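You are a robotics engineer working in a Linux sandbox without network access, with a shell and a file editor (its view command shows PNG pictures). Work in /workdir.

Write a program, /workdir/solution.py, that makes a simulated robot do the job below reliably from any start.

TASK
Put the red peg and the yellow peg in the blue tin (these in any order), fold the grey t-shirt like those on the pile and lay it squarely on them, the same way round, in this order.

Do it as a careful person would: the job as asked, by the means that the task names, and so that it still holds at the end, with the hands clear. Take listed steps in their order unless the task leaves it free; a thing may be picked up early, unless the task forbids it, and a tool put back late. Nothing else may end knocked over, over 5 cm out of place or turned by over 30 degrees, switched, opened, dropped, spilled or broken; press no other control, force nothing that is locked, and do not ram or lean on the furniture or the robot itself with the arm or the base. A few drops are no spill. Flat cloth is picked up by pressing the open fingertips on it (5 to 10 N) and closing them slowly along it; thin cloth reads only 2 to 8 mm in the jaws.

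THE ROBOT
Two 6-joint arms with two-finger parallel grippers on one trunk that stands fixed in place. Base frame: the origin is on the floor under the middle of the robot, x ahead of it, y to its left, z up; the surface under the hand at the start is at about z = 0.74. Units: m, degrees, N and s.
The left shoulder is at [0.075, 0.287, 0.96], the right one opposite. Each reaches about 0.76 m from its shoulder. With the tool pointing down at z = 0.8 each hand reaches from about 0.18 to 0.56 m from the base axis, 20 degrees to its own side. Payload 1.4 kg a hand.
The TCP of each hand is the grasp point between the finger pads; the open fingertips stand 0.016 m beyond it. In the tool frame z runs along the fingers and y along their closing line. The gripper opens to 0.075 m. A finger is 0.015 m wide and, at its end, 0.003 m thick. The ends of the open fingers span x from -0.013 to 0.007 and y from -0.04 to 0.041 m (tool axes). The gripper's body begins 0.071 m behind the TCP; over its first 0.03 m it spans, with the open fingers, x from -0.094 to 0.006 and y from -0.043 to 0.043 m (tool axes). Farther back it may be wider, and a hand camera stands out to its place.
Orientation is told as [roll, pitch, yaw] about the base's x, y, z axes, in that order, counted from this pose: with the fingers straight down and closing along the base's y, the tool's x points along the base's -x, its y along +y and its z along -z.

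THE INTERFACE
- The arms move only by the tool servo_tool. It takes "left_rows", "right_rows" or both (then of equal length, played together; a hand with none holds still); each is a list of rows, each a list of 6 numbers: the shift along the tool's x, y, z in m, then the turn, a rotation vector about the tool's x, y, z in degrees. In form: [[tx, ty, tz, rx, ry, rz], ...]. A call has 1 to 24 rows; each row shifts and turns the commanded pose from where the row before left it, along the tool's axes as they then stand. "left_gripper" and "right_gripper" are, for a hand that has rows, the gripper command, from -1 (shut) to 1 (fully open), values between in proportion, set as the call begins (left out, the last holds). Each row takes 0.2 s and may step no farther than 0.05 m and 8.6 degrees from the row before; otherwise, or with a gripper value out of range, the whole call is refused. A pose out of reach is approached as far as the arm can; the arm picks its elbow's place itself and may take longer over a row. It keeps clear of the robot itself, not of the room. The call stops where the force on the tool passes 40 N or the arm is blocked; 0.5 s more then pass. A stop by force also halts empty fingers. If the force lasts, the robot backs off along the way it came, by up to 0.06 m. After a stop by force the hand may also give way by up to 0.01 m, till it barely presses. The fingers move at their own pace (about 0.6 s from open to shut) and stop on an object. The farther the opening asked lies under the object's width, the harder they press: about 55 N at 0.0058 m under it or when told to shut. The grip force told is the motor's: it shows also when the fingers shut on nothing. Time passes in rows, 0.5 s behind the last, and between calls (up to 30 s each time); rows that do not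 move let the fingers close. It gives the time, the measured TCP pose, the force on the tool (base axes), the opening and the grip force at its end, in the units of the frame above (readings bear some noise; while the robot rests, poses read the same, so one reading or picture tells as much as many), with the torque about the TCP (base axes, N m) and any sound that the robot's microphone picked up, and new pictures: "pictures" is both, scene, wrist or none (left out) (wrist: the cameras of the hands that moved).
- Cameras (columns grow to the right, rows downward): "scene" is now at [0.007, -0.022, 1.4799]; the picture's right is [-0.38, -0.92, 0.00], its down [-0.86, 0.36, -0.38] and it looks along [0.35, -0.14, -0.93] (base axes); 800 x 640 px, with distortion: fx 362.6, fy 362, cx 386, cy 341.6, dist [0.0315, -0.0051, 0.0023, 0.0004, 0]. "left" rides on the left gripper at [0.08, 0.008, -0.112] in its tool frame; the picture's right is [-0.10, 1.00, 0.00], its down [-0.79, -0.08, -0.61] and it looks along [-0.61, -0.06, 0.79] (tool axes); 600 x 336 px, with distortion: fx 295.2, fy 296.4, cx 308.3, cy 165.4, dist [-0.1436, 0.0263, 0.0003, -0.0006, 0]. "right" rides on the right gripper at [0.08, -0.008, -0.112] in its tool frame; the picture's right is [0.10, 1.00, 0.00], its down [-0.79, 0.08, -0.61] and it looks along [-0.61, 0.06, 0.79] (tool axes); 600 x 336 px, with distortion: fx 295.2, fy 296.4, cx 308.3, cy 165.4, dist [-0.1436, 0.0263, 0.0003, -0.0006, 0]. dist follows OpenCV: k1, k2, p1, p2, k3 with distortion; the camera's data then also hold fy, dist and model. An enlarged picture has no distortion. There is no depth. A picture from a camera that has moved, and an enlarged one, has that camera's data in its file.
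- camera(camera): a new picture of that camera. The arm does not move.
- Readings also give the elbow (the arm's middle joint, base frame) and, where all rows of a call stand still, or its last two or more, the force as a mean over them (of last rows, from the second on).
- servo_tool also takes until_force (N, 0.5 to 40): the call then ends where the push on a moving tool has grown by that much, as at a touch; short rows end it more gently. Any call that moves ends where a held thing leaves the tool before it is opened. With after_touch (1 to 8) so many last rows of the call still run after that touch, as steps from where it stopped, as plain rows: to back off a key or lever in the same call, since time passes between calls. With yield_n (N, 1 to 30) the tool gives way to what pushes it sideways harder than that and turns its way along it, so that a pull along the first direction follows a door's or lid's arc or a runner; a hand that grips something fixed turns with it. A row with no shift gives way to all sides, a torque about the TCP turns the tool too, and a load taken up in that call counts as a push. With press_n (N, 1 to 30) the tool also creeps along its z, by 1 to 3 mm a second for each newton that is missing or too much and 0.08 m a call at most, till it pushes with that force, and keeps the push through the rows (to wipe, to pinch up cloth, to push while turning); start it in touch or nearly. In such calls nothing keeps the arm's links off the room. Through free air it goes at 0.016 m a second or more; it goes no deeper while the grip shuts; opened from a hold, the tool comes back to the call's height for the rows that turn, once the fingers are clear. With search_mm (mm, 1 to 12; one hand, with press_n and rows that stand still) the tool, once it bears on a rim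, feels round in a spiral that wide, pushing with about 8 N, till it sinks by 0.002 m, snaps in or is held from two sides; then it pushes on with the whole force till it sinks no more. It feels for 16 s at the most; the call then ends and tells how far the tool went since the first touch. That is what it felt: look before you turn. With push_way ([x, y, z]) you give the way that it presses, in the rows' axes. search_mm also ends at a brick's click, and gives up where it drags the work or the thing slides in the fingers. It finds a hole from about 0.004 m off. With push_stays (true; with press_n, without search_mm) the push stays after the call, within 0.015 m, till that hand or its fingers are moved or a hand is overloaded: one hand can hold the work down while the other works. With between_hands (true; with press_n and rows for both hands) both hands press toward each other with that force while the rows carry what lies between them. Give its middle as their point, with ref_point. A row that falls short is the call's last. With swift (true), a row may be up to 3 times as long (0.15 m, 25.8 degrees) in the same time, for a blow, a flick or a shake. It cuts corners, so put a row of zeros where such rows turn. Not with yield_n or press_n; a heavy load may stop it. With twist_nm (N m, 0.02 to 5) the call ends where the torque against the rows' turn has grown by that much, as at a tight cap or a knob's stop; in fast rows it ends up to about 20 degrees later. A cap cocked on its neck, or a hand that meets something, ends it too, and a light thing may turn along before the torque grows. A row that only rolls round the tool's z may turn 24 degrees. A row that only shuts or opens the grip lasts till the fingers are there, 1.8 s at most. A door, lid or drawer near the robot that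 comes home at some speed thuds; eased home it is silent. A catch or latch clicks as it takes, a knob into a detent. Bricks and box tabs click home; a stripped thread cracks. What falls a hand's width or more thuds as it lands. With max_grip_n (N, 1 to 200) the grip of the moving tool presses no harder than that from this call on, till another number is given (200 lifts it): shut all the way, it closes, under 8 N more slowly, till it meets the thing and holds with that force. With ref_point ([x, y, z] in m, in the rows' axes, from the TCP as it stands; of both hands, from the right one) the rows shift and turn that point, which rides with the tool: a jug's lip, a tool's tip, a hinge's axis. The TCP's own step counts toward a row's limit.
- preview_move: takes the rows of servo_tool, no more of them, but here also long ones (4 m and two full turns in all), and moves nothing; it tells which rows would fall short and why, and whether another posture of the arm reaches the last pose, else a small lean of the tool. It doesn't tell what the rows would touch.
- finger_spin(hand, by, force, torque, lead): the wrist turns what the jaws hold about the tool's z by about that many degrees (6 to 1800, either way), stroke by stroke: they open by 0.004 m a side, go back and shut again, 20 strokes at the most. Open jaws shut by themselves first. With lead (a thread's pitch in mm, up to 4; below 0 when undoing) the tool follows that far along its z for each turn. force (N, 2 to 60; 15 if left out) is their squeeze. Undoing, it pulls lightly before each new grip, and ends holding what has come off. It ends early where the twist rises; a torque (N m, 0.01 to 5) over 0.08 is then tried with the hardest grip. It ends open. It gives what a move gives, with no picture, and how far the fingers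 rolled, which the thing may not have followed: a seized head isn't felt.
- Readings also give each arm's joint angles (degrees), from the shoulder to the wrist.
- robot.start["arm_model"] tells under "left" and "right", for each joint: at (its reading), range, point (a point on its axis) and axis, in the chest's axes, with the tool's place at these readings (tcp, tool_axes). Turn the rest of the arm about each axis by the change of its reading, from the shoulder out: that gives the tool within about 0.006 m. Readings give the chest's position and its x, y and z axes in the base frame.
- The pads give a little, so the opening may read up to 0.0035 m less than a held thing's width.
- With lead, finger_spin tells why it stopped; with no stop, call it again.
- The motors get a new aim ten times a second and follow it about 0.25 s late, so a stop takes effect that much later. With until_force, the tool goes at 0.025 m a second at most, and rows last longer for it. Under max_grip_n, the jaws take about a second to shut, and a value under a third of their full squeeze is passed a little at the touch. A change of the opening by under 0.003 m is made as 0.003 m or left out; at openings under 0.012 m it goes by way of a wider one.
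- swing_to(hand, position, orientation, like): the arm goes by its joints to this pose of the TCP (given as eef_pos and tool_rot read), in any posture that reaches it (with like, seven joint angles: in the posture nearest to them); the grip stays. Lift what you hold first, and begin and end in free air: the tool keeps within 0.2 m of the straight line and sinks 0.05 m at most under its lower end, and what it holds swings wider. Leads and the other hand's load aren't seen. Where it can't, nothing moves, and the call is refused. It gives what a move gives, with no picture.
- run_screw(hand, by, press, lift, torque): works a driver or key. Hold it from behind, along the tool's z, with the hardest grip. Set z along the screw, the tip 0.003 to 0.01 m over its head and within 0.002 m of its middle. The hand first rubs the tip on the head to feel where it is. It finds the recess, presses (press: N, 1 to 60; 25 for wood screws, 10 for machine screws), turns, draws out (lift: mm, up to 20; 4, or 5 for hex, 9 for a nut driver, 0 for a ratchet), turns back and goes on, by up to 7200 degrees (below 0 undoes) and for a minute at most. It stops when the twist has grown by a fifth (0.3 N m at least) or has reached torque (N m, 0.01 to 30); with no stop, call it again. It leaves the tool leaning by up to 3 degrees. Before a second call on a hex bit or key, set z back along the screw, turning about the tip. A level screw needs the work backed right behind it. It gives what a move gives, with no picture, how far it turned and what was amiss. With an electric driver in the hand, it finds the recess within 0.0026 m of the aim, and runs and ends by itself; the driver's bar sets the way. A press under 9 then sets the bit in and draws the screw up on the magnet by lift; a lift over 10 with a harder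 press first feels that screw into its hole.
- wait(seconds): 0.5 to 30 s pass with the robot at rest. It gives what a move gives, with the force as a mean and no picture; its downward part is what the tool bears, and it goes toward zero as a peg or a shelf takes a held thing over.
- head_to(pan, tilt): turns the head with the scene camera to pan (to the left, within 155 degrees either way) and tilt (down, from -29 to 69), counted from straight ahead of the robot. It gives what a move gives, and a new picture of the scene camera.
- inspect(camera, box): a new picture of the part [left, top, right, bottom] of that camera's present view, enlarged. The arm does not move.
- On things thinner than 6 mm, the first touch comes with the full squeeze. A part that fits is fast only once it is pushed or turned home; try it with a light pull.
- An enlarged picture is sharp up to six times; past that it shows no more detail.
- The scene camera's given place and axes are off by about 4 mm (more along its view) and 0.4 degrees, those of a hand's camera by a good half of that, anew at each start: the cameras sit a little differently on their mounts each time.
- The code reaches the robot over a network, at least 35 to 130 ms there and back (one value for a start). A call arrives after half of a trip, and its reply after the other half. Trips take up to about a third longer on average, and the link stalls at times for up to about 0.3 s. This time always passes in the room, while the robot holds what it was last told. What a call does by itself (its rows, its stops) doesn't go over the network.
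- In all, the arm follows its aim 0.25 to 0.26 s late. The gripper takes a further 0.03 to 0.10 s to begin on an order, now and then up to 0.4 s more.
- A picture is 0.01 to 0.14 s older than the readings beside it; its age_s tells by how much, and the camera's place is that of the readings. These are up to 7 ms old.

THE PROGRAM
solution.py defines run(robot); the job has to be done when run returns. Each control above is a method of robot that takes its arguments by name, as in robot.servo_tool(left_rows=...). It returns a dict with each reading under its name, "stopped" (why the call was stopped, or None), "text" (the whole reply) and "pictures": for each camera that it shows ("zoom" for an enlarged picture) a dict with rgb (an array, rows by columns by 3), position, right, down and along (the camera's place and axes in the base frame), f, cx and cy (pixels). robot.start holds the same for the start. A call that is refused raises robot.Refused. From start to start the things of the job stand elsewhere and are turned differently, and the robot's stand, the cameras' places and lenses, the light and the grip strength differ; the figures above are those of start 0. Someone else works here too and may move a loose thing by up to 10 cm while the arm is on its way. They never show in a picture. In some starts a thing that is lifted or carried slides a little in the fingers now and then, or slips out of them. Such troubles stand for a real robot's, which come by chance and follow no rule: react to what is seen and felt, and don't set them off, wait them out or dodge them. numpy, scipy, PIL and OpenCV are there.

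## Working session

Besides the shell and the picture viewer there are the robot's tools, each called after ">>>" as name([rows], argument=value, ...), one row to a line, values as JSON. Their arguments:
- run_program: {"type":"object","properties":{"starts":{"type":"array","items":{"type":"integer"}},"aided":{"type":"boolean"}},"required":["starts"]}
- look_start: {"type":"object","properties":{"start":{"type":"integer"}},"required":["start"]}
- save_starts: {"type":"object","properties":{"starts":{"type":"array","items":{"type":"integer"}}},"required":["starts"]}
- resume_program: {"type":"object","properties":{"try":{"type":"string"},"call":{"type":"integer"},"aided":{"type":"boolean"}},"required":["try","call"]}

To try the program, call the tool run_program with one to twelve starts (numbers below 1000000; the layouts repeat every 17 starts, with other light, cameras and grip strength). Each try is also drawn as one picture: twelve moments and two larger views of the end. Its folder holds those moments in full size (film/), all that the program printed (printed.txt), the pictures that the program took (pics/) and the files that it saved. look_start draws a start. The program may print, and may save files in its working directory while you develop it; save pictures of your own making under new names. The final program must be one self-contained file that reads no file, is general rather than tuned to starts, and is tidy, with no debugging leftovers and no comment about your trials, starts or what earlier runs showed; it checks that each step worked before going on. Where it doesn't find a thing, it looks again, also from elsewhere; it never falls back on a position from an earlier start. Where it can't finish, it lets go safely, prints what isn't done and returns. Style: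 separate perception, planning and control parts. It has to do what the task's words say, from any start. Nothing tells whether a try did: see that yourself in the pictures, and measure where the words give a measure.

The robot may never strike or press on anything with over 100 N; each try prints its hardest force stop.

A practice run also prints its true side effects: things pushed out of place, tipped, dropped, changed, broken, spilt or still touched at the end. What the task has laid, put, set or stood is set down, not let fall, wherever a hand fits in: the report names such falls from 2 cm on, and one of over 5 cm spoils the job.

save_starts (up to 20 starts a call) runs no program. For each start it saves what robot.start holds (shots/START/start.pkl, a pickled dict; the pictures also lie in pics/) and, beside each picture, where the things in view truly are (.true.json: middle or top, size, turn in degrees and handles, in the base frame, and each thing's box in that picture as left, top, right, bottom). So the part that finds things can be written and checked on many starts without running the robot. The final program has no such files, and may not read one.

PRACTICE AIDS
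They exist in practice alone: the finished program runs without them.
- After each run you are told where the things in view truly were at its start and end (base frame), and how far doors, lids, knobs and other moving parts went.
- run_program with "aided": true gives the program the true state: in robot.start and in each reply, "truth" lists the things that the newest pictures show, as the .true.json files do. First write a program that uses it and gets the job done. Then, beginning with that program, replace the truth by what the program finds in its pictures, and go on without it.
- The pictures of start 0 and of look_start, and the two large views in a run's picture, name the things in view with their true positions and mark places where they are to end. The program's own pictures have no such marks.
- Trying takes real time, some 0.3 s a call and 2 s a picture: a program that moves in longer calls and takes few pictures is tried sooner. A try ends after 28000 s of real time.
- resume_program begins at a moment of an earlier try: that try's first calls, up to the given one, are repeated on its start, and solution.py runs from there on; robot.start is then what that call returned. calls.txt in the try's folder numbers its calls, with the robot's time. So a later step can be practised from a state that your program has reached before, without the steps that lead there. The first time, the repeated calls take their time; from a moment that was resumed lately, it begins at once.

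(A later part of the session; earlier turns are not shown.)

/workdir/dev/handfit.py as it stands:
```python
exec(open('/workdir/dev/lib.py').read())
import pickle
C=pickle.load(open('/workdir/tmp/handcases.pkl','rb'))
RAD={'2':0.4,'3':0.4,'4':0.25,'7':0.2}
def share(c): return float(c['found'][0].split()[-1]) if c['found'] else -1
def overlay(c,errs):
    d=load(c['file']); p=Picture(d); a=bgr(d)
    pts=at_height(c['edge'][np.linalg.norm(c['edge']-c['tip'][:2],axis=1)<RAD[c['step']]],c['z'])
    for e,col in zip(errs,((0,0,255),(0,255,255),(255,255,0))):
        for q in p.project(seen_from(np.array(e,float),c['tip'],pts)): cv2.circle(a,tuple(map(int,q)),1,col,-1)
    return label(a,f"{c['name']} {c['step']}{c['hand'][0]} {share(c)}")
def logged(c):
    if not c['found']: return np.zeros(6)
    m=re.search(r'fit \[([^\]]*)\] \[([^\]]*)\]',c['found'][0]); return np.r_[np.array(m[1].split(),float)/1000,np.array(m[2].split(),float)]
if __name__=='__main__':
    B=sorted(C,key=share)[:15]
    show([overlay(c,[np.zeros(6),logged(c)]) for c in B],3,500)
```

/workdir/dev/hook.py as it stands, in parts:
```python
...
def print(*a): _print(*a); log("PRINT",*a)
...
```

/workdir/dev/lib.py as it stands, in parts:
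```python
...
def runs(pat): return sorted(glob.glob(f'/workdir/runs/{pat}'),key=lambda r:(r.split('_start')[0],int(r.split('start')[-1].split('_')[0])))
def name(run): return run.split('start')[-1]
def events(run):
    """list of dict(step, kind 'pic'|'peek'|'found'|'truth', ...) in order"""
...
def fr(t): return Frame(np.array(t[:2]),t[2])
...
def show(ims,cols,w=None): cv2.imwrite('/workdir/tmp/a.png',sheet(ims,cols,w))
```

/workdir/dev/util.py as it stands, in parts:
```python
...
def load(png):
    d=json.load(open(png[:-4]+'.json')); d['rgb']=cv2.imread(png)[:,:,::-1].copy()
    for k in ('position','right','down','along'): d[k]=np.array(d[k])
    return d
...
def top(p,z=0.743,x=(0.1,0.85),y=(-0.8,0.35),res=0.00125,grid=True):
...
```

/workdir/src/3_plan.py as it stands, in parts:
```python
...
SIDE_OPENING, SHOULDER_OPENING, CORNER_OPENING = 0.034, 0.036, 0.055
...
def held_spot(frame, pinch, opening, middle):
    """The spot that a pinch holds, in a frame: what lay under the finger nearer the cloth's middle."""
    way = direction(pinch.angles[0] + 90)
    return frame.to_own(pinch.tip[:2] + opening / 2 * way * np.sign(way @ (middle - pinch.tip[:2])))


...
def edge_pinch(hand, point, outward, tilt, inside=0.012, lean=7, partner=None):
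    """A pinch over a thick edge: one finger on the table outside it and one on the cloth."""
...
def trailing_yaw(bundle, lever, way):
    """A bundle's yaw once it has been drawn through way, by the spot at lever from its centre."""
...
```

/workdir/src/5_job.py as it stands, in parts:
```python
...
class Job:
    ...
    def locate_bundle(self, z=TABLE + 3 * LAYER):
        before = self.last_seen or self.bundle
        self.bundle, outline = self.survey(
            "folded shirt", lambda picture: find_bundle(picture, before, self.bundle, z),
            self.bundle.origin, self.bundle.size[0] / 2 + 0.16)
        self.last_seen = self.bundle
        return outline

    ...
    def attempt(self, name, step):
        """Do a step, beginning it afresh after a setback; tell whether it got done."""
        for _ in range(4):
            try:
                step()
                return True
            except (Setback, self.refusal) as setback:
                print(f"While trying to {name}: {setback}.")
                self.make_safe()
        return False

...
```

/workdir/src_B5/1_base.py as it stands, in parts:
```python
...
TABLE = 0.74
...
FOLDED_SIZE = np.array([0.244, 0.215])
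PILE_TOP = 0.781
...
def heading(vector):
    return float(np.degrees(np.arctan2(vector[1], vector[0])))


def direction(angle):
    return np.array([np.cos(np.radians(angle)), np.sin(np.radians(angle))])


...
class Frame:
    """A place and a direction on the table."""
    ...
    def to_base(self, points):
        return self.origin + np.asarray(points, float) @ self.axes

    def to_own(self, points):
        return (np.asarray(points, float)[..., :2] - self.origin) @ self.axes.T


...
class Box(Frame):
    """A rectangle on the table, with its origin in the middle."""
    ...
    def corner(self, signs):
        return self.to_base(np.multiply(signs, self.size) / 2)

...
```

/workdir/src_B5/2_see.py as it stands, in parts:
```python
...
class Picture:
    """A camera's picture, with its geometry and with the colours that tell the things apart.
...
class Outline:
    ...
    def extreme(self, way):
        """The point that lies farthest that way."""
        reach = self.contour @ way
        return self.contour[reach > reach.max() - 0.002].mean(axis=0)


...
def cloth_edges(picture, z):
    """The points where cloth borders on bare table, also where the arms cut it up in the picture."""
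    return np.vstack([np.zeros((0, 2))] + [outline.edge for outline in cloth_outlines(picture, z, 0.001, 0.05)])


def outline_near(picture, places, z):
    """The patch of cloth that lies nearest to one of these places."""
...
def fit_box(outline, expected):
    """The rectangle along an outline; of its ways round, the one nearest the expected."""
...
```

View /workdir/tmp/a.png

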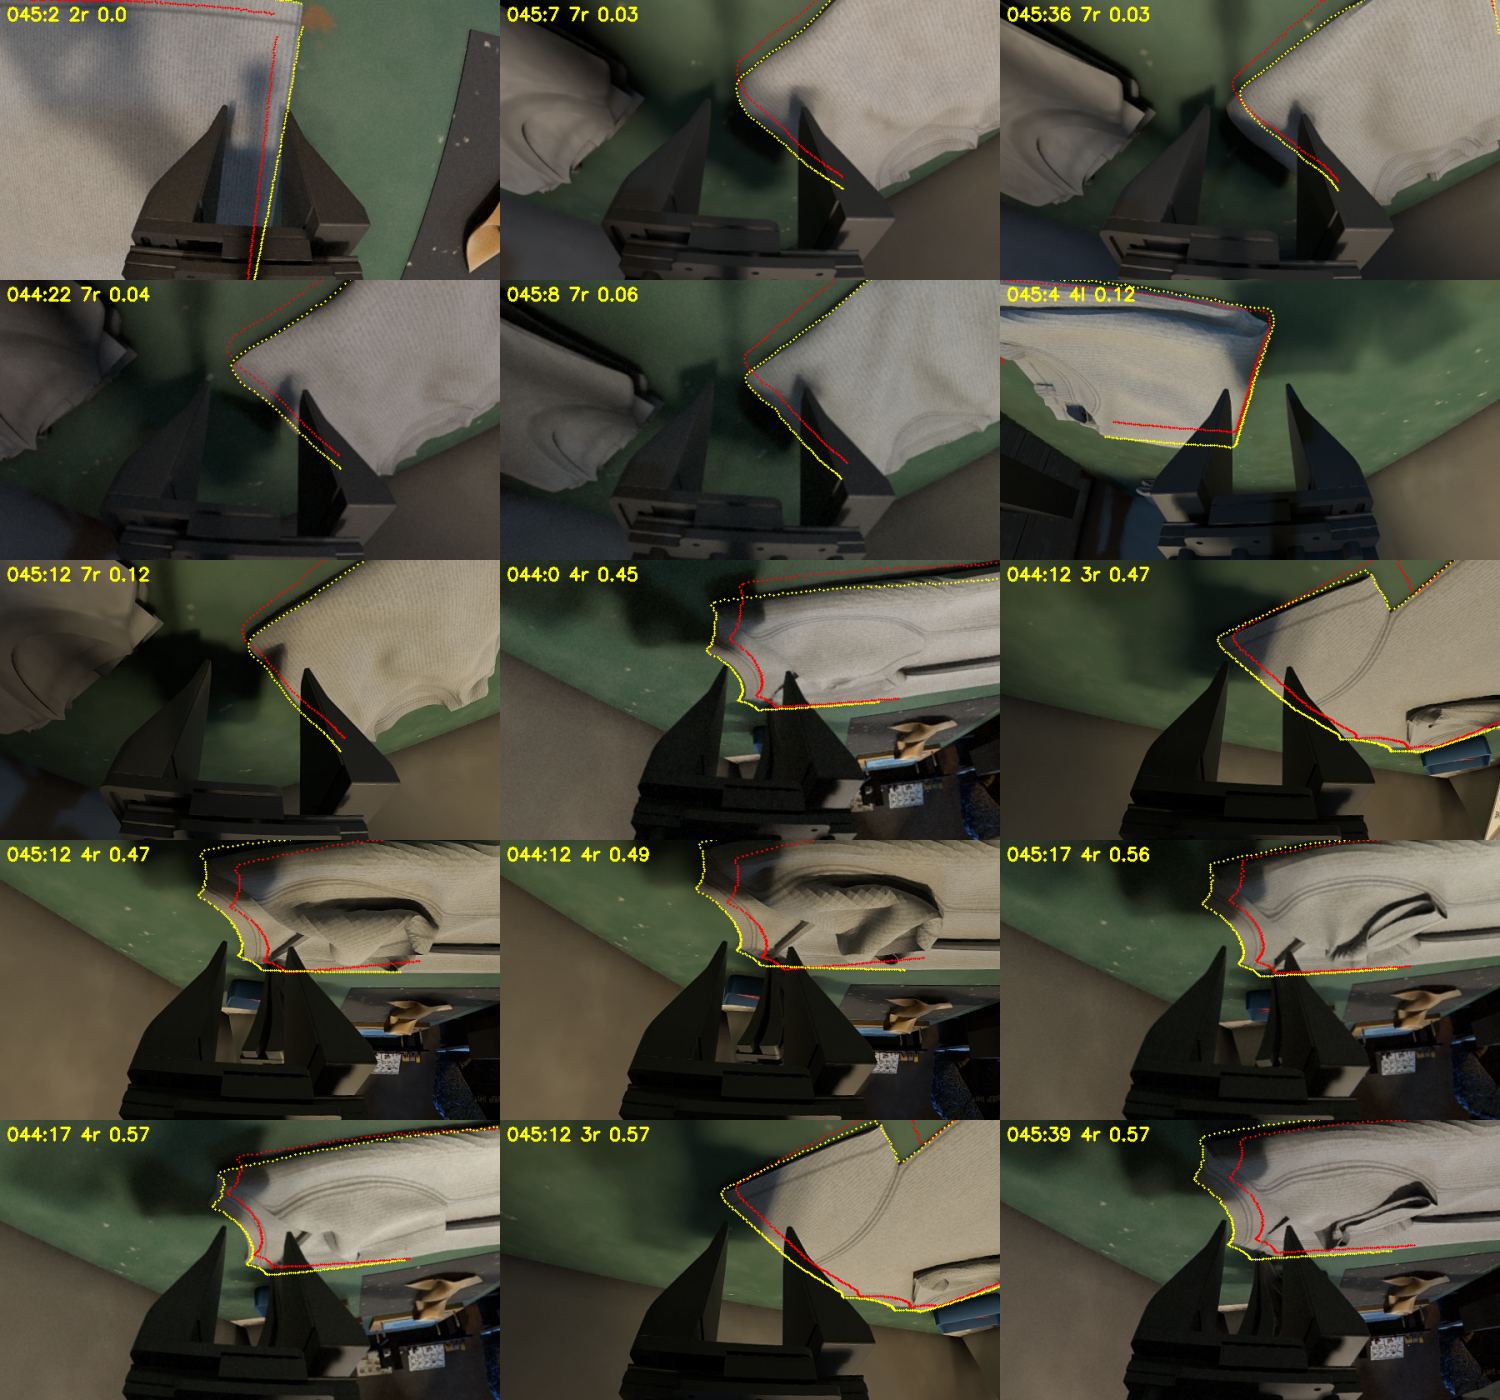

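```bash
cd /workdir && python - <<'E'
exec(open('/workdir/dev/handfit.py').read().split("if __name__")[0])
R=pickle.load(open('/workdir/tmp/handfit.pkl','rb'))
np.set_printoptions(precision=1)
idx=[i for i in range(len(C)) if C[i]['step']=='3' and C[i]['hand']=='left']
idx.sort(key=lambda i:-abs(R[i][0][1]-logged(C[i])[1]))
for i in idx: print(C[i]['name'],logged(C[i])*[1e3,1e3,1e3,1,1,1],R[i][0]*[1e3,1e3,1e3,1,1,1],share(C[i]),round(R[i][1],2))
show([overlay(C[i],[np.zeros(6),logged(C[i]),R[i][0]]) for i in idx[:6]],2,600)
E
```

```text
044:39 [-6.   0.   1.   2.   1.2 -1.6] [-2.7 25.3 -8.4  1.4  3.  -1.6] 0.87 1.0
045:8 [ 2.   2.   2.   2.3 -1.5  0.4] [ 6.8 21.5 -1.5  0.7 -1.1 -0. ] 0.91 1.0
044:36 [10.  -1.   0.   0.2  1.3 -0.4] [14.2 17.8 -7.8 -0.2  2.8 -0.2] 0.92 1.0
045:5 [ 4.   3.   0.   2.   0.5 -1.7] [ 7.2 21.  -4.9  1.6  2.4 -1.5] 0.89 1.0
045:39 [-5.   4.  -0.   1.5 -0.  -1.4] [-0.8 21.7 -6.8  1.4  1.7 -1.4] 0.89 1.0
044:8 [ 2.   5.   1.   2.3 -1.5  0.3] [ 5.2 22.5 -0.8  0.5 -1.4 -0.2] 0.88 0.99
045:2 [ 7.   2.  -0.  -0.2 -0.4 -1.8] [ 9.9 17.7 -2.8 -1.8 -0.3 -2.3] 0.87 1.0
044:5 [ 5.   3.   2.   2.2  0.4 -1.6] [ 8.4 18.1 -5.2  2.6  3.  -1.5] 0.9 1.0
045:36 [ 8.   1.   1.  -0.3  0.5 -1.1] [ 11.8  15.9 -11.3  -0.    1.   -0.7] 0.86 0.97
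044:2 [11.   1.   0.   0.3  2.1 -1.3] [13.5 15.1 -5.5 -0.6  2.2 -1.3] 0.91 1.0
045:22 [ 7.   4.   0.   0.9  1.6 -1.6] [ 8.9 15.4 -4.8  0.7  2.3 -1.6] 0.9 1.0
044:22 [ 6.   6.  -1.   1.3  0.2 -1.8] [ 7.3 14.9 -3.4  0.7  0.8 -1.7] 0.91 1.0
045:17 [10.   4.  -4.  -3.3  0.2 -1.6] [ 9.3  5.1 -2.5 -4.3 -0.4 -1.6] 0.93 0.93
044:17 [ 8.   3.  -2.  -2.6 -0.2 -2. ] [ 6.8  3.9 -1.7 -3.8 -1.8 -2.2] 0.96 0.96
044:12 [-13.   -0.   -3.   -0.8   1.4  -2.6] [-15.    0.9  -4.2  -2.6  -1.5  -2.9] 0.96 0.96
045:24 [ 3.  -2.  -1.  -3.2  0.5  2.5] [ 3.8 -2.8 -1.8 -2.5  1.2  2.6] 0.88 0.88
045:12 [-13.    0.    0.   -1.2   1.7  -2.6] [-13.6   0.7  -0.9  -1.9   0.5  -2.7] 0.95 0.95
044:0 [ 2.   1.  -2.  -3.1  0.2 -2.5] [ 1.6  1.6 -0.3 -3.9 -0.3 -2.6] 0.94 0.94
045:4 [-3.  -3.   0.  -0.2 -0.2  1.4] [-4.  -2.7  0.1 -0.8 -1.   1.4] 1.0 1.0
045:7 [-0.   4.  -4.  -2.   1.9  2.8] [-0.7  4.3 -2.4 -2.8  1.6  2.7] 0.89 0.89
045:0 [ 1.   1.  -1.  -2.5  0.3 -2.8] [ 1.   0.8 -2.3 -2.6 -0.1 -2.8] 0.95 0.95
044:4 [-4.  -3.   1.  -0.1 -0.1  1.4] [-4.1 -2.9  0.6 -0.7 -0.6  1.4] 1.0 1.0
044:7 [-3.   3.  -4.  -1.6  2.   2.6] [-2.8  3.  -2.7 -1.8  2.1  2.6] 0.98 0.98
044:24 [ 4.  -3.   0.  -2.9  1.6  2.7] [ 4.1 -3.  -0.5 -2.7  1.5  2.7] 0.99 0.99
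```

View /workdir/tmp/a.png

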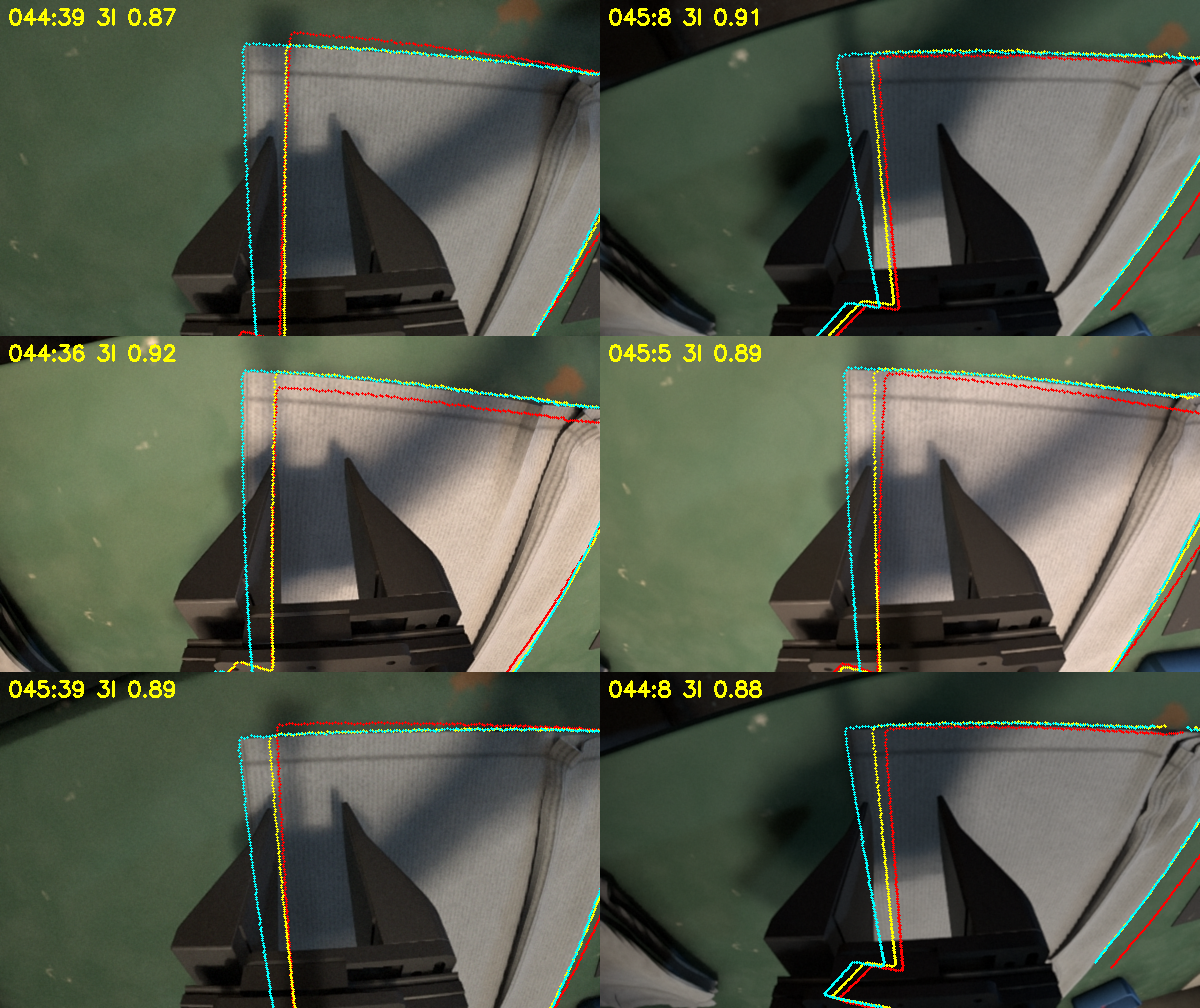

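```bash
cd /workdir && ls runs | sed 's/_start.*//' | uniq -c | tail -18 | awk '{printf "%s:%s ",$2,$1}'; echo; grep -H "PRINT" runs/03[0-9]_*/log.txt runs/04*/log.txt | sed 's/runs\///; s/\/log.txt:PRINT//; s/While trying to//' | cut -c1-130 | uniq | grep -v "^045_start2 " | tail -60; grep -l "left the tool" runs/*/log.txt | wc -l; grep -H "left the tool" runs/0[34]*/log.txt | cut -c1-60,150-330 | tail
```

```text
026:3 027:4 028:1 029:6 030:1 031:6 032:6 033:9 034:12 035:1 036:1 037:1 039:12 040:12 041:12 043:11 044:12 045:12 
043_start12  fold its right side in: the shirt slipped out of the right hand.
043_start12  lay it on the pile: the right hand got no hold of the shirt.
043_start8  fold its right side in: the shirt slipped out of the left hand.
044_start12  put the yellow peg in the tin: the fingers missed it.
045_start4  fold its shoulders over: the shirt slipped out of the left hand.
045_start4  fold its shoulders over: the shirt slipped out of the right hand.
045_start4  fold its shoulders over: the folded shirt was not found.
045_start4 GAVE UP fold its shoulders over
10
runs/031_start0/log.txt:SETBACK a move was stopped (stopped ed one)
runs/032_start0/log.txt:148  270.3 servo l16 [0.271 0.025 0.2. -0. -1.] w2.4 g55 stopped in row 5 (left hand): the held thing left the tool; the commanded pose is now the measured one
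runs/034_start1/log.txt: 35   48.2 servo l12 [0.515 0.139 0.g left the tool; the commanded pose is now the measured one
runs/034_start14/log.txt:173  335.8 servo r1 [ 0.468 -0.398 hing left the tool; the commanded pose is now the measured one
runs/041_start17/log.txt:138  234.2 servo l11 [0.567 0.001 0[ 0.  0. -2.] w0.0 g42 stopped in row 4 (right hand): the held thing left the tool; the commanded pose is now the measured one
runs/041_start2/log.txt: 64   94.2 servo l12 [0.594 0.194 0. -1.] w0.0 g40 stopped in row 12 (right hand): the held thing left the tool; the commanded pose is now the measured one
runs/041_start5/log.txt: 63   91.9 servo l16 [0.562 0.055 0. 1.  2. -1.] w0.0 g44 stopped in row 5 (right hand): the held thing left the tool; the commanded pose is now the measured one
runs/043_start12/log.txt:105  171.3 servo l10 [ 0.252 -0.148] F[ 1. -0.  0.] w0.0 g42 stopped in row 5 (right hand): the held thing left the tool; the commanded pose is now the measured one
runs/043_start8/log.txt: 97  152.6 servo l9 [ 0.297 -0.177   1. -1. -0.] w1.7 g59 stopped in row 6 (left hand): the held thing left the tool; the commanded pose is now the measured one
runs/045_start4/log.txt:139  236.0 servo l4 [0.291 0.009 0.7. -0.  2.] w3.8 g8 stopped in row 4 (left hand): the held thing left the tool; the commanded pose is now the measured one
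```

```bash
cd /workdir && for f in $(grep -l "left the tool" runs/*/log.txt); do echo "#### $f"; awk '/^==/{s=$0} /pic:(left|right)/{} /left the tool/{print substr(s,1,40); print substr(prev,1,200); print substr($0,1,215)} /servo/{prev=$0}' $f; done 2>&1 | cut -c1-215 | tail -45; grep -h "SETBACK\|While" runs/039*/log.txt runs/04[01]*/log.txt | cut -c1-110 | sort | uniq -c
```

```text
#### runs/031_start0/log.txt
== 6 turn it face up; after call 144; ti
163  302.8 servo r1 [ 0.451 -0.109  0.747] [85. 26.  9.] F[-3. -2.  8.] w30.2 g1 P 
164  304.0 servo r1 [ 0.448 -0.109  0.75 ] [84. 26. 10.] F[ 1. -1.  6.] w11.0 g5 P stopped in row 1 (right hand): the held thing left the tool; the commanded pose is now the measured one
== 6 turn it face up; after call 144; ti
164  304.0 servo r1 [ 0.448 -0.109  0.75 ] [84. 26. 10.] F[ 1. -1.  6.] w11.0 g5 P stopped in row 1 (right hand): the held thing left the tool; the commanded pose is now the measured one
SETBACK a move was stopped (stopped in row 1 (right hand): the held thing left the tool; the commanded pose is now the measured one)
#### runs/032_start0/log.txt
== 5 fold its shoulders over; after call
147  268.4 servo r1 [ 0.271 -0.12   0.74 ] [122.  54. -12.] F[-1. -1. 12.] w2.5 g55 
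148  270.3 servo l16 [0.271 0.025 0.769] [-87.  23.   2.] F[ 1. -1. -0.] w0.6 g0 r16 [ 0.271 -0.142  0.765] [98. 33. -1.] F[ 2. -0. -1.] w2.4 g55 stopped in row 5 (left hand): the held thing left the tool; the comma
#### runs/034_start1/log.txt
== 1 put the yellow peg in the tin; afte
 34   46.3 servo l1 [0.485 0.1   0.747] [-67.  18.   0.] F[-1.  0.  1.] w16.3 g50 
 35   48.2 servo l12 [0.515 0.139 0.818] [-51.  18.   0.] F[-1. -0. -0.] w0.0 g39 stopped in row 6 (left hand): the held thing left the tool; the commanded pose is now the measured one
#### runs/034_start14/log.txt
== 7 lay it on the pile; after call 164;
172  334.5 servo r1 [ 0.465 -0.402  0.743] [-34.   9.   9.] F[-1.  1.  8.] w28.3 g2 P 
173  335.8 servo r1 [ 0.468 -0.398  0.745] [-35.  10.  10.] F[0. 0. 6.] w11.4 g3 P stopped in row 1 (right hand): the held thing left the tool; the commanded pose is now the measured one
#### runs/041_start17/log.txt
== 4 fold its shoulders over; after call
137  232.5 servo r1 [ 0.567 -0.168  0.741] [68. 26.  2.] F[ 0. -0.  8.] w2.6 g7 
138  234.2 servo l11 [0.567 0.001 0.791] [-66.  30.   1.] F[-1. -0. -1.] w3.2 g10 r11 [ 0.57  -0.174  0.789] [68. 30. -2.] F[ 0.  0. -2.] w0.0 g42 stopped in row 4 (right hand): the held thing left the tool; the com
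#### runs/041_start2/log.txt
== 2 fold the shirt's left side in; afte
 63   90.2 servo l1 [0.616 0.136 0.745] [-18.  26.  -1.] F[-4.  1.  6.] w3.5 g7 
 64   94.2 servo l12 [0.594 0.194 0.846] [-5. 27.  1.] F[ 0. -0.  0.] w3.5 g7 r12 [0.257 0.13  0.762] [ 6. -7. 29.] F[ 0.  0. -1.] w0.0 g40 stopped in row 12 (right hand): the held thing left the tool; the commanded
#### runs/041_start5/log.txt
== 2 fold the shirt's left side in; afte
 62   90.0 servo l1 [0.564 0.082 0.746] [-17.  23.  -1.] F[ 0. -1. 10.] w3.7 g11 
 63   91.9 servo l16 [0.562 0.055 0.815] [-16.  24.   1.] F[-1. -0. -0.] w3.7 g11 r16 [0.211 0.006 0.756] [  1. -21.   8.] F[ 1.  2. -1.] w0.0 g44 stopped in row 5 (right hand): the held thing left the tool; the com
#### runs/043_start12/log.txt
== 3 fold its right side in; after call 
104  168.9 servo r1 [ 0.581 -0.255  0.737] [18. 23.  5.] F[-5.  0.  4.] w0.8 g54 
105  171.3 servo l10 [ 0.252 -0.148  0.761] [-62.  16.  -8.] F[ 0. -0. -0.] w2.6 g11 r10 [ 0.579 -0.227  0.809] [16. 23.  0.] F[ 1. -0.  0.] w0.0 g42 stopped in row 5 (right hand): the held thing left the tool; the 
#### runs/043_start8/log.txt
== 3 fold its right side in; after call 
 96  150.2 servo r1 [ 0.651 -0.258  0.744] [18. 27.  3.] F[ 2.  1. 10.] w1.7 g59 
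 97  152.6 servo l9 [ 0.297 -0.177  0.77 ] [-48.  25.  -3.] F[-1. -1. -0.] w0.4 g0 r9 [ 0.649 -0.224  0.824] [15. 29. -0.] F[ 1. -1. -0.] w1.7 g59 stopped in row 6 (left hand): the held thing left the tool; the comm
#### runs/045_start4/log.txt
== 4 fold its shoulders over; after call
137  234.5 servo l1 [0.325 0.004 0.757] [-93.  25.  18.] F[-0.  1.  2.] w1.4 g51 r1 [ 0.326 -0.126  0.748] [ 88.  26. -19.] F[1. 2. 1.] w3.8 g8 
139  236.0 servo l4 [0.291 0.009 0.756] [-94.  24.  19.] F[0. 0. 1.] w0.0 g36 r4 [ 0.315 -0.127  0.749] [ 89.  25. -20.] F[ 1. -0.  2.] w3.8 g8 stopped in row 4 (left hand): the held thing left the tool; the command
      1 SETBACK the left hand did not get where it was sent
      3 SETBACK the shirt slipped out of the right hand
```

```bash
cd /workdir && cat dev/peeks.py; python dev/peeks.py '045_start*' drag1,drag2,onpile 500 3 0 5 12 36
```

```text
exec(open('/workdir/dev/lib.py').read())
# peeks.py PAT names(comma) width cols [starts]
ims=[]; W=int(sys.argv[3])
for r in runs(sys.argv[1]):
    if len(sys.argv)>5 and name(r) not in sys.argv[5:]: continue
    for e in events(r):
        if e['peek'] and e['peek']['name'] in sys.argv[2].split(','):
            a=bgr(load(e['file'])); a=np.uint8(np.clip(a*(235./np.percentile(a,99.3)),0,255))
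            ims.append(label(cv2.resize(a,(W,int(W*a.shape[0]/a.shape[1])),interpolation=cv2.INTER_AREA),name(r)))
show(ims,int(sys.argv[4]))
```

View /workdir/tmp/a.png

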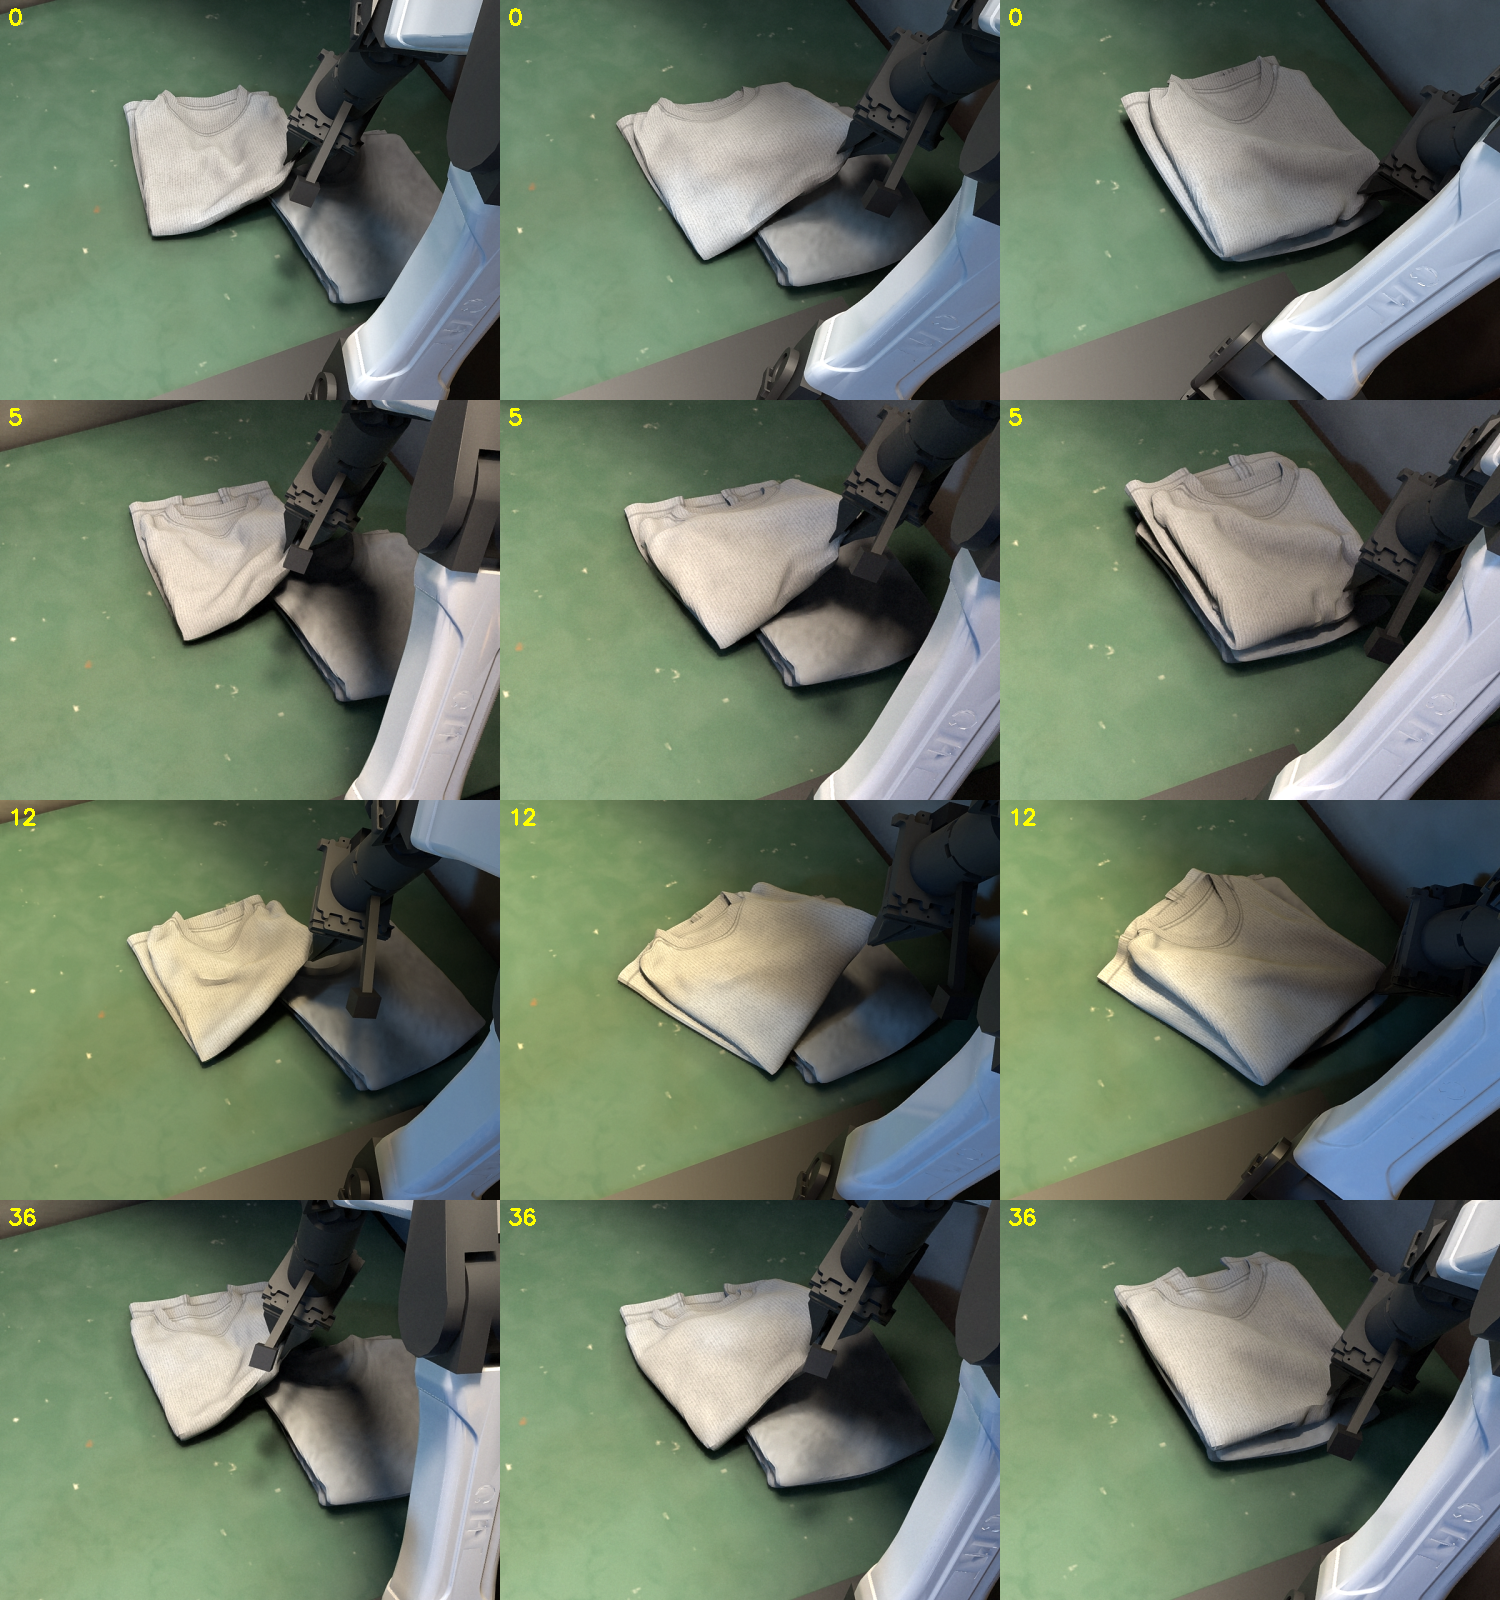

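```bash
cd /workdir && cat > dev/trail.py <<'E'
exec(open('/workdir/dev/lib.py').read())
np.set_printoptions(precision=0)
for r in runs(sys.argv[1]):
    ev=events(r); o=''; 
    last=[e for e in ev if e['truth']][-1]['truth']; sh=[t for t in last if t[0]=='grey t-shirt'][0]; top=[t for t in last if t[0]!='grey t-shirt' and t[1][2]>0.76][0]
    tp=Frame(np.array(top[1][:2]),top[2]+90); diag=Frame(tp.origin,tp.yaw+heading(FOLDED_SIZE))
    for e in ev:
        k=e['peek']
        if k and k['name'] in('drag1','drag2','onpile'):
            pile=fr(k['pile']); D=Frame(pile.origin,pile.yaw+heading(FOLDED_SIZE))
            p=Picture(load(e['file'])); z=PILE_TOP+0.003 if k['name']=='onpile' else TABLE+0.005
            pts=D.to_own(cloth_edges(p,z)); pts=pts[(np.abs(pts[:,1])<0.12)&(pts[:,0]<0.5)]
            T=pts[pts[:,0]>pts[:,0].max()-0.003].mean(0); H=D.to_own(k['pose']['right'][:2])
            if k['name']=='drag1': b=fr(k['bundle']); o+=f" start {D.to_own(b.origin)*1000} {b.yaw-pile.yaw:+.0f}"
            o+=f" | H{H*1000} T{T*1000}"
    if not o: continue
    Cn=tp.to_own(np.array(sh[4])); Cn=np.array([Cn[np.argmax(Cn@s)] for s in ((1,1),(1,-1),(-1,-1),(-1,1))])
    yaw=np.mean([heading(Cn[0]-Cn[3]),heading(Cn[1]-Cn[2]),heading(Cn[0]-Cn[1])-90,heading(Cn[3]-Cn[2])-90])
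    print(name(r).rjust(3),o,'|| FL',diag.to_own(tp.to_base(Cn[0]))*1000,'NR',diag.to_own(tp.to_base(Cn[2]))*1000,f'yaw {yaw:+.0f}','pile err',diag.to_own(pile.origin)*1000,f'{pile.yaw-tp.yaw:+.1f}')
E
python dev/trail.py '045_start*'
```

```text
  0  start [359. -12.] +1 | H[103.  36.] T[346. -15.] | H[-4. 21.] T[247.  15.] | H[-117.    6.] T[165.  12.] || FL [168.  11.] NR [-137.    6.] yaw +0 pile err [-9. -5.] -1.4
  5  start [349. -11.] -4 | H[98. 19.] T[339. -31.] | H[-5. 14.] T[246. -18.] | H[-116.    9.] T[163. -14.] || FL [166. -20.] NR [-124.   13.] yaw -4 pile err [ 3. -2.] -1.9
  7  start [367.   7.] +2 | H[107.  23.] T[311.  -1.] | H[-0. 13.] T[227.  12.] | H[-113.    6.] T[167.  30.] || FL [176.  18.] NR [-128.   13.] yaw +1 pile err [3. 3.] -1.7
  8  start [360.   8.] -4 | H[106.  37.] T[307.  20.] | H[ 1. 19.] T[223.  41.] | H[-110.    3.] T[156.  39.] || FL [169.  27.] NR [-122.    7.] yaw +6 pile err [4. 7.] -1.1
 12  start [353. -10.] +2 | H[99. 43.] T[321.   8.] | H[-6. 22.] T[226.  62.] | H[-115.    0.] T[164.  90.] || FL [175.  61.] NR [-119.   -2.] yaw +14 pile err [-0.  9.] -2.0
 17  start [367.  -3.] +1 | H[103.  37.] T[308. -21.] | H[-4. 17.] T[234.  14.] | H[-119.    5.] T[172.  10.] || FL [174.   4.] NR [-136.    2.] yaw +1 pile err [-2. -2.] -0.9
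 22  start [351. -15.] -5 | H[97. 32.] T[303. -27.] | H[-5. 16.] T[231.  -1.] | H[-116.    3.] T[169.   2.] || FL [171. -16.] NR [-130.    8.] yaw -3 pile err [-1. -9.] -2.2
 24  start [370.   8.] +1 | H[111.  47.] T[305.   8.] | H[ 4. 21.] T[225.  28.] | H[-111.    1.] T[164.  26.] || FL [167.  21.] NR [-127.   -1.] yaw +6 pile err [-1. -9.] -1.6
 36  start [353.  -8.] -1 | H[99. 17.] T[340. -17.] | H[-2. 13.] T[251.  -4.] | H[-114.    8.] T[171.   6.] || FL [176. -11.] NR [-120.    7.] yaw +0 pile err [10. -6.] -1.4
 39  start [347.  -9.] -2 | H[94. 30.] T[347. -13.] | H[-9. 18.] T[251.   4.] | H[-118.    6.] T[172.  10.] || FL [176.  -5.] NR [-128.    5.] yaw -2 pile err [0. 4.] -2.1
```

```bash
cd /workdir && python - <<'E'
import json,glob
f=sorted(glob.glob('shots/7/pics/*scene.true.json'))[0]
for t in (lambda j: j if isinstance(j,list) else j.get('things',j))(json.load(open(f))):
    if 'shirt' in t['name']: print(t)
E
ls runs/045_start0; ls runs/045_start0/film | head -20; cat runs/045_start0/printed.txt | head
```

```text
{'name': 'grey t-shirt', 'centre': [0.444, -0.23, 0.742], 'corners': [[0.571, 0.045, 0.743], [0.184, -0.048, 0.743], [0.184, -0.412, 0.742], [0.571, -0.505, 0.743]], 'top_z': 0.747, 'own_corners': [[0.184, -0.412, 0.742], [0.184, -0.048, 0.743], [0.571, 0.045, 0.743], [0.571, -0.505, 0.743]], 'lies_open': 1.0, 'neck': [0.668, -0.23, 0.742], 'box': [217, 220, 507, 459]}
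{'name': 'folded grey t-shirt', 'centre': [0.359, -0.607, 0.771], 'size': [0.215, 0.244, 0.021], 'yaw': -99.0, 'tilt': 0, 'foot_top_z': [0.761, 0.781], 'box': [570, 253, 607, 302]}
{'name': 'folded grey t-shirt', 'centre': [0.367, -0.623, 0.75], 'size': [0.215, 0.244, 0.021], 'yaw': -101.0, 'tilt': 0, 'foot_top_z': [0.738, 0.762], 'box': [570, 287, 603, 303]}
calls.txt
film
film.png
log.txt
pics
printed.txt
solution.py
00_0s.png
01_17s.png
02_42s.png
03_62s.png
04_78s.png
05_106s.png
06_133s.png
07_170s.png
08_208s.png
09_247s.png
10_318s.png
11_367s.png
```

```bash
cd /workdir && cat > dev/trail2.py <<'E'
exec(open('/workdir/dev/lib.py').read())
np.set_printoptions(precision=0)
for r in runs(sys.argv[1]):
    ev=events(r); P=[e for e in ev if e['peek'] and e['peek']['name'] in('drag1','drag2','onpile')]
    if not P: continue
    b=[e for e in ev if e['step']=='7' and e['found'] and e['found'][0].startswith('find_bundle')][-1]
    bundle=fr(P[0]['peek']['bundle']); pile=fr(P[0]['peek']['pile'])
    ol=outline_near(Picture(load(b['file'])),bundle.origin,TABLE+0.009); bundle=fit_box(ol,Box(bundle.origin,bundle.yaw,FOLDED_SIZE))
    outward = direction(heading(bundle.corner((-1, -1)) - bundle.origin)); pinch = edge_pinch('right', ol.extreme(outward), outward, 10)
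    held=held_spot(bundle,pinch,CORNER_OPENING,bundle.origin); lever=held-bundle.to_own(ol.middle); far=bundle.to_own(ol.extreme(direction(bundle.yaw+41)))
    H=bundle.to_base(held); yaw=bundle.yaw; o=f"size{bundle.size*1000} held{held*1000} mid{bundle.to_own(ol.middle)*1000} far{far*1000} {heading(-lever):.0f}/{heading(far-held):.0f} yaw0 {yaw-pile.yaw:+.0f}"
    D=Frame(pile.origin,pile.yaw+41)
    for e in P:
        k=e['peek']; H1=np.array(k['pose']['right'][:2]); pred=trailing_yaw(Box(H,yaw,bundle.size),lever,[H,H1])
        p=Picture(load(e['file'])); z=PILE_TOP+0.003 if k['name']=='onpile' else TABLE+0.005
        pts=D.to_own(cloth_edges(p,z)); pts=pts[(np.abs(pts[:,1])<0.12)&(pts[:,0]<0.5)]
        T=D.to_base(pts[pts[:,0]>pts[:,0].max()-0.003].mean(0)); yaw=heading(T-H1)-heading(far-held); H=H1
        o+=f" | pred {pred-pile.yaw:+.1f} seen {yaw-pile.yaw:+.1f}"
    print(name(r).rjust(3),o)
E
python dev/trail2.py '045_start*'; grep -h "find_flat_shirt\|find_half" runs/04[45]*/log.txt | grep -o "find_[a-z]*\|area [0-9.]*" | paste - - | sort | awk '{a[$1]=a[$1]" "$3} END{for(k in a) print k,a[k]}' | cut -c1-500
```

```text
  0 size[232. 220.] held[-87. -71.] mid[ 1. -0.] far[107. 106.] 39/42 yaw0 +1 | pred -8.0 seen -12.8 | pred -2.3 seen -2.3 | pred +3.5 seen +0.2
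  5 size[245. 204.] held[-91. -66.] mid[ 1. -0.] far[123.  96.] 36/37 yaw0 -4 | pred -1.4 seen -7.4 | pred -0.8 seen -3.1 | pred +2.0 seen -0.4
  7 size[235. 216.] held[-87. -68.] mid[ 0. -1.] far[116. 105.] 38/41 yaw0 +2 | pred -0.3 seen -5.7 | pred +0.6 seen +0.6 | pred +3.5 seen +5.7
  8 size[230. 209.] held[-80. -70.] mid[1. 1.] far[115.  98.] 41/41 yaw0 -4 | pred -6.2 seen -4.0 | pred +2.4 seen +6.4 | pred +7.4 seen +8.5
 12 size[228. 218.] held[-81. -75.] mid[2. 0.] far[108. 106.] 42/44 yaw0 +2 | pred -12.6 seen -11.4 | pred -1.7 seen +7.5 | pred +8.8 seen +15.3
 17 size[241. 214.] held[-89. -73.] mid[1. 0.] far[124. 103.] 39/40 yaw0 +1 | pred -6.5 seen -14.1 | pred -2.5 seen +0.6 | pred +4.2 seen +2.6
 22 size[240. 212.] held[-88. -70.] mid[ 2. -1.] far[118. 104.] 38/40 yaw0 -5 | pred -6.9 seen -14.7 | pred -3.2 seen -3.0 | pred +3.2 seen +1.1
 24 size[238. 206.] held[-80. -71.] mid[-0.  2.] far[123.  94.] 42/39 yaw0 +1 | pred -9.2 seen -9.0 | pred +0.6 seen +3.8 | pred +6.4 seen +7.6
 36 size[244. 203.] held[-89. -67.] mid[ 1. -0.] far[123.  94.] 36/37 yaw0 -1 | pred -0.9 seen -4.0 | pred +0.9 seen +0.3 | pred +3.6 seen +3.7
 39 size[242. 220.] held[-90. -71.] mid[ 1. -0.] far[119. 109.] 38/41 yaw0 -2 | pred -5.6 seen -9.1 | pred -0.8 seen -2.5 | pred +2.8 seen +1.5
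find_half  0.1400 0.1411 0.1421 0.1427 0.1428 0.1428 0.1432 0.1440 0.1440 0.1443 0.1445 0.1446 0.1448 0.1448 0.1451 0.1453 0.1455 0.1459 0.1463 0.1465 0.1465 0.1467 0.1469 0.1469
find_flat  0.1879 0.1879 0.1896 0.1897 0.1897 0.1897 0.1905 0.1912 0.1912 0.1913 0.1917 0.1918 0.1955 0.1956 0.1958 0.1958 0.1980 0.1984 0.1986 0.1987 0.1987 0.1988 0.1989 0.1993 0.1997 0.2002 0.2005 0.2009 0.2012 0.2012 0.2018 0.2019 0.2038 0.2039 0.2046 0.2046 0.2051 0.2052 0.2053 0.2059 0.2059 0.2060 0.2068 0.2070 0.2079 0.2079 0.2083 0.2083
```

```bash
cd /workdir && cp -r src src_B6 && cat dev/sub.py && cat dev/smoke.py && cat dev/dry.py | head -80
```

```text
P='src/3_plan.py'; J='src/5_job.py'; S='src/2_see.py'; A='src/4_act.py'; B='src/1_base.py'
def sub(f,a,b):
    s=open(f).read(); assert s.count(a)>=1,(f,a); open(f,'w').write(s.replace(a,b))
def between(f,a,b,new):
    s=open(f).read(); i=s.index(a); j=s.index(b,i) if b else len(s); open(f,'w').write(s[:i]+new+s[j:])
# runs solution.py against a stub robot whose first call ends the test
import runpy,pickle,sys,os,tempfile
S=sys.argv[1] if len(sys.argv)>1 else '0'
start=pickle.load(open(f'/workdir/shots/{S}/start.pkl','rb'))
os.chdir(tempfile.mkdtemp())
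class Done(BaseException): pass
class R:
    class Refused(Exception): pass
    def __init__(s): s.start=start
    def __getattr__(s,n):
        def f(**k): raise Done(n)
        return f
try: runpy.run_path('/workdir/solution.py')['run'](R())
except Done as e: print('smoke ok',e)
# dry run of the cloth steps with a perfect fake robot and made-up outlines
import sys,pickle,glob; sys.path.insert(0,'/workdir/dev')
for f in sorted(glob.glob('/workdir/src/[1-5]_*.py')): exec(open(f).read())
exec(open('/workdir/dev/cfg.py').read())
np.set_printoptions(precision=3,suppress=True,linewidth=200)
S=int(sys.argv[1]); which=lambda job:S
class Fake:
    class Refused(Exception): pass
    def __init__(s):
        s.p={h:[PARKED[h].tcp,PARKED[h].axes] for h in SIDE}; s.w={h:0.075 for h in SIDE}; s.start=s.rep()
    def rep(s):
        r=dict(stopped=None,text='',pictures={})
        for h,(t,a) in s.p.items():
            r[h+'_eef_pos']=t; r[h+'_tool_rot']=Rotation.from_matrix(a@TOOL_DOWN).as_euler('xyz',degrees=True); r[h+'_grip_width']=s.w[h]; r[h+'_ft_force']=[0,0,0]; r[h+'_grasp_force']=10
        return r
    def servo_tool(s,**k):
        for h in SIDE:
            if h+'_gripper' in k: s.w[h]=max(0.0035,(k[h+'_gripper']+1)/2*0.075)
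            for row in k.get(h+'_rows',[]):
                t,a=s.p[h]; s.p[h]=[t+a@row[:3],a@Rotation.from_rotvec(row[3:],degrees=True).as_matrix()]
        return s.rep()
def dense(poly,z=0.745):
    c=np.linspace(poly,np.roll(poly,-1,axis=0),60,endpoint=False).transpose(1,0,2).reshape(-1,2); return Outline(c,c,z)
log=print; PEEK=lambda *a:None; job=Job(Fake()); SETUP(job)
find_lifted_shirt=lambda p,place,*a:place; find_held_fold=lambda p,s,side,f:f[side]+0.001; find_far_fold=lambda *a:np.array([0.233,0.233]); hand_error=lambda *a:None; find_hem=lambda *a:None
job.arms.look=lambda h:None; job.eyes.close_up=lambda *a:None
_f=Arms.follow
def follow(self,paths,**k):
    if len(next(iter(paths.values())))in range(2,9) and 'turn' not in k or 'press_n' in k:
        for h,p in paths.items(): print('  ',h[0],*[f"{np.round(q.tip,2)}{tuple(q.angles.round().astype(int).tolist())}{'!%d'%shortfall(h,q.tcp,q.axes) if shortfall(h,q.tcp,q.axes)>1 else ''}" for q in p])
    _f(self,paths,**k)
Arms.follow=follow
yc=float(sys.argv[2]); x0=float(sys.argv[3])
job.tin=Box(np.array(eval(sys.argv[5]) if len(sys.argv)>5 else [0.688,yc+0.31]),-20,TIN_INSIDE)
_pi=Arms.pinch
def pi(self,h,p,*a,**k):
    print('   PINCH',h[0],p.tip,p.angles.round(),shortfall(h,p.tcp,p.axes).round(1)); return _pi(self,h,p,*a,**k)
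Arms.pinch=pi
_pa=Arms.push_along
def pa(self,paths,*a,**k):
    if len(paths)==1 and job.bundle.size[0]>0.4:
        p=paths['right']; job.bundle=Box(job.bundle.origin+(p[-1].tip-p[0].tip)[:2],job.bundle.yaw,job.bundle.size)
    _pa(self,paths,*a,**k)
Arms.push_along=pa
def survey(name,finder,place=None,radius=0):
    job.arms.park()
    if name=='flat shirt': f=Frame(np.array([x0,yc]),0.); return f,dense(f.to_base(shirt_polygon({})))
    if name=='half-folded shirt': return job.shirt,dense(job.shirt.to_base(shirt_polygon({"left":[0.1,0.107]}))),np.array([0.1,0.107])
    if name=='folded shirt':
        b=job.bundle
        if b.size[0]>0.4:
            half=np.vstack([(0,0.1),(0.468,0.107),HALF_SHIRT[6:]]); return b,dense(b.to_base(np.vstack([half,half[-2::-1]*[1,-1]])-[NECK/2,0]))
        return b,dense(b.polygon)
    if name=='pile': b=Box(np.array([0.357,yc-0.37]),-10.,FOLDED_SIZE); return b,dense(b.polygon)
job.survey=survey
for i,(n,st) in enumerate(job.steps()):
    if i>=2 and i in eval(sys.argv[4] if len(sys.argv)>4 else 'range(20)'): print('==',n); st()
```

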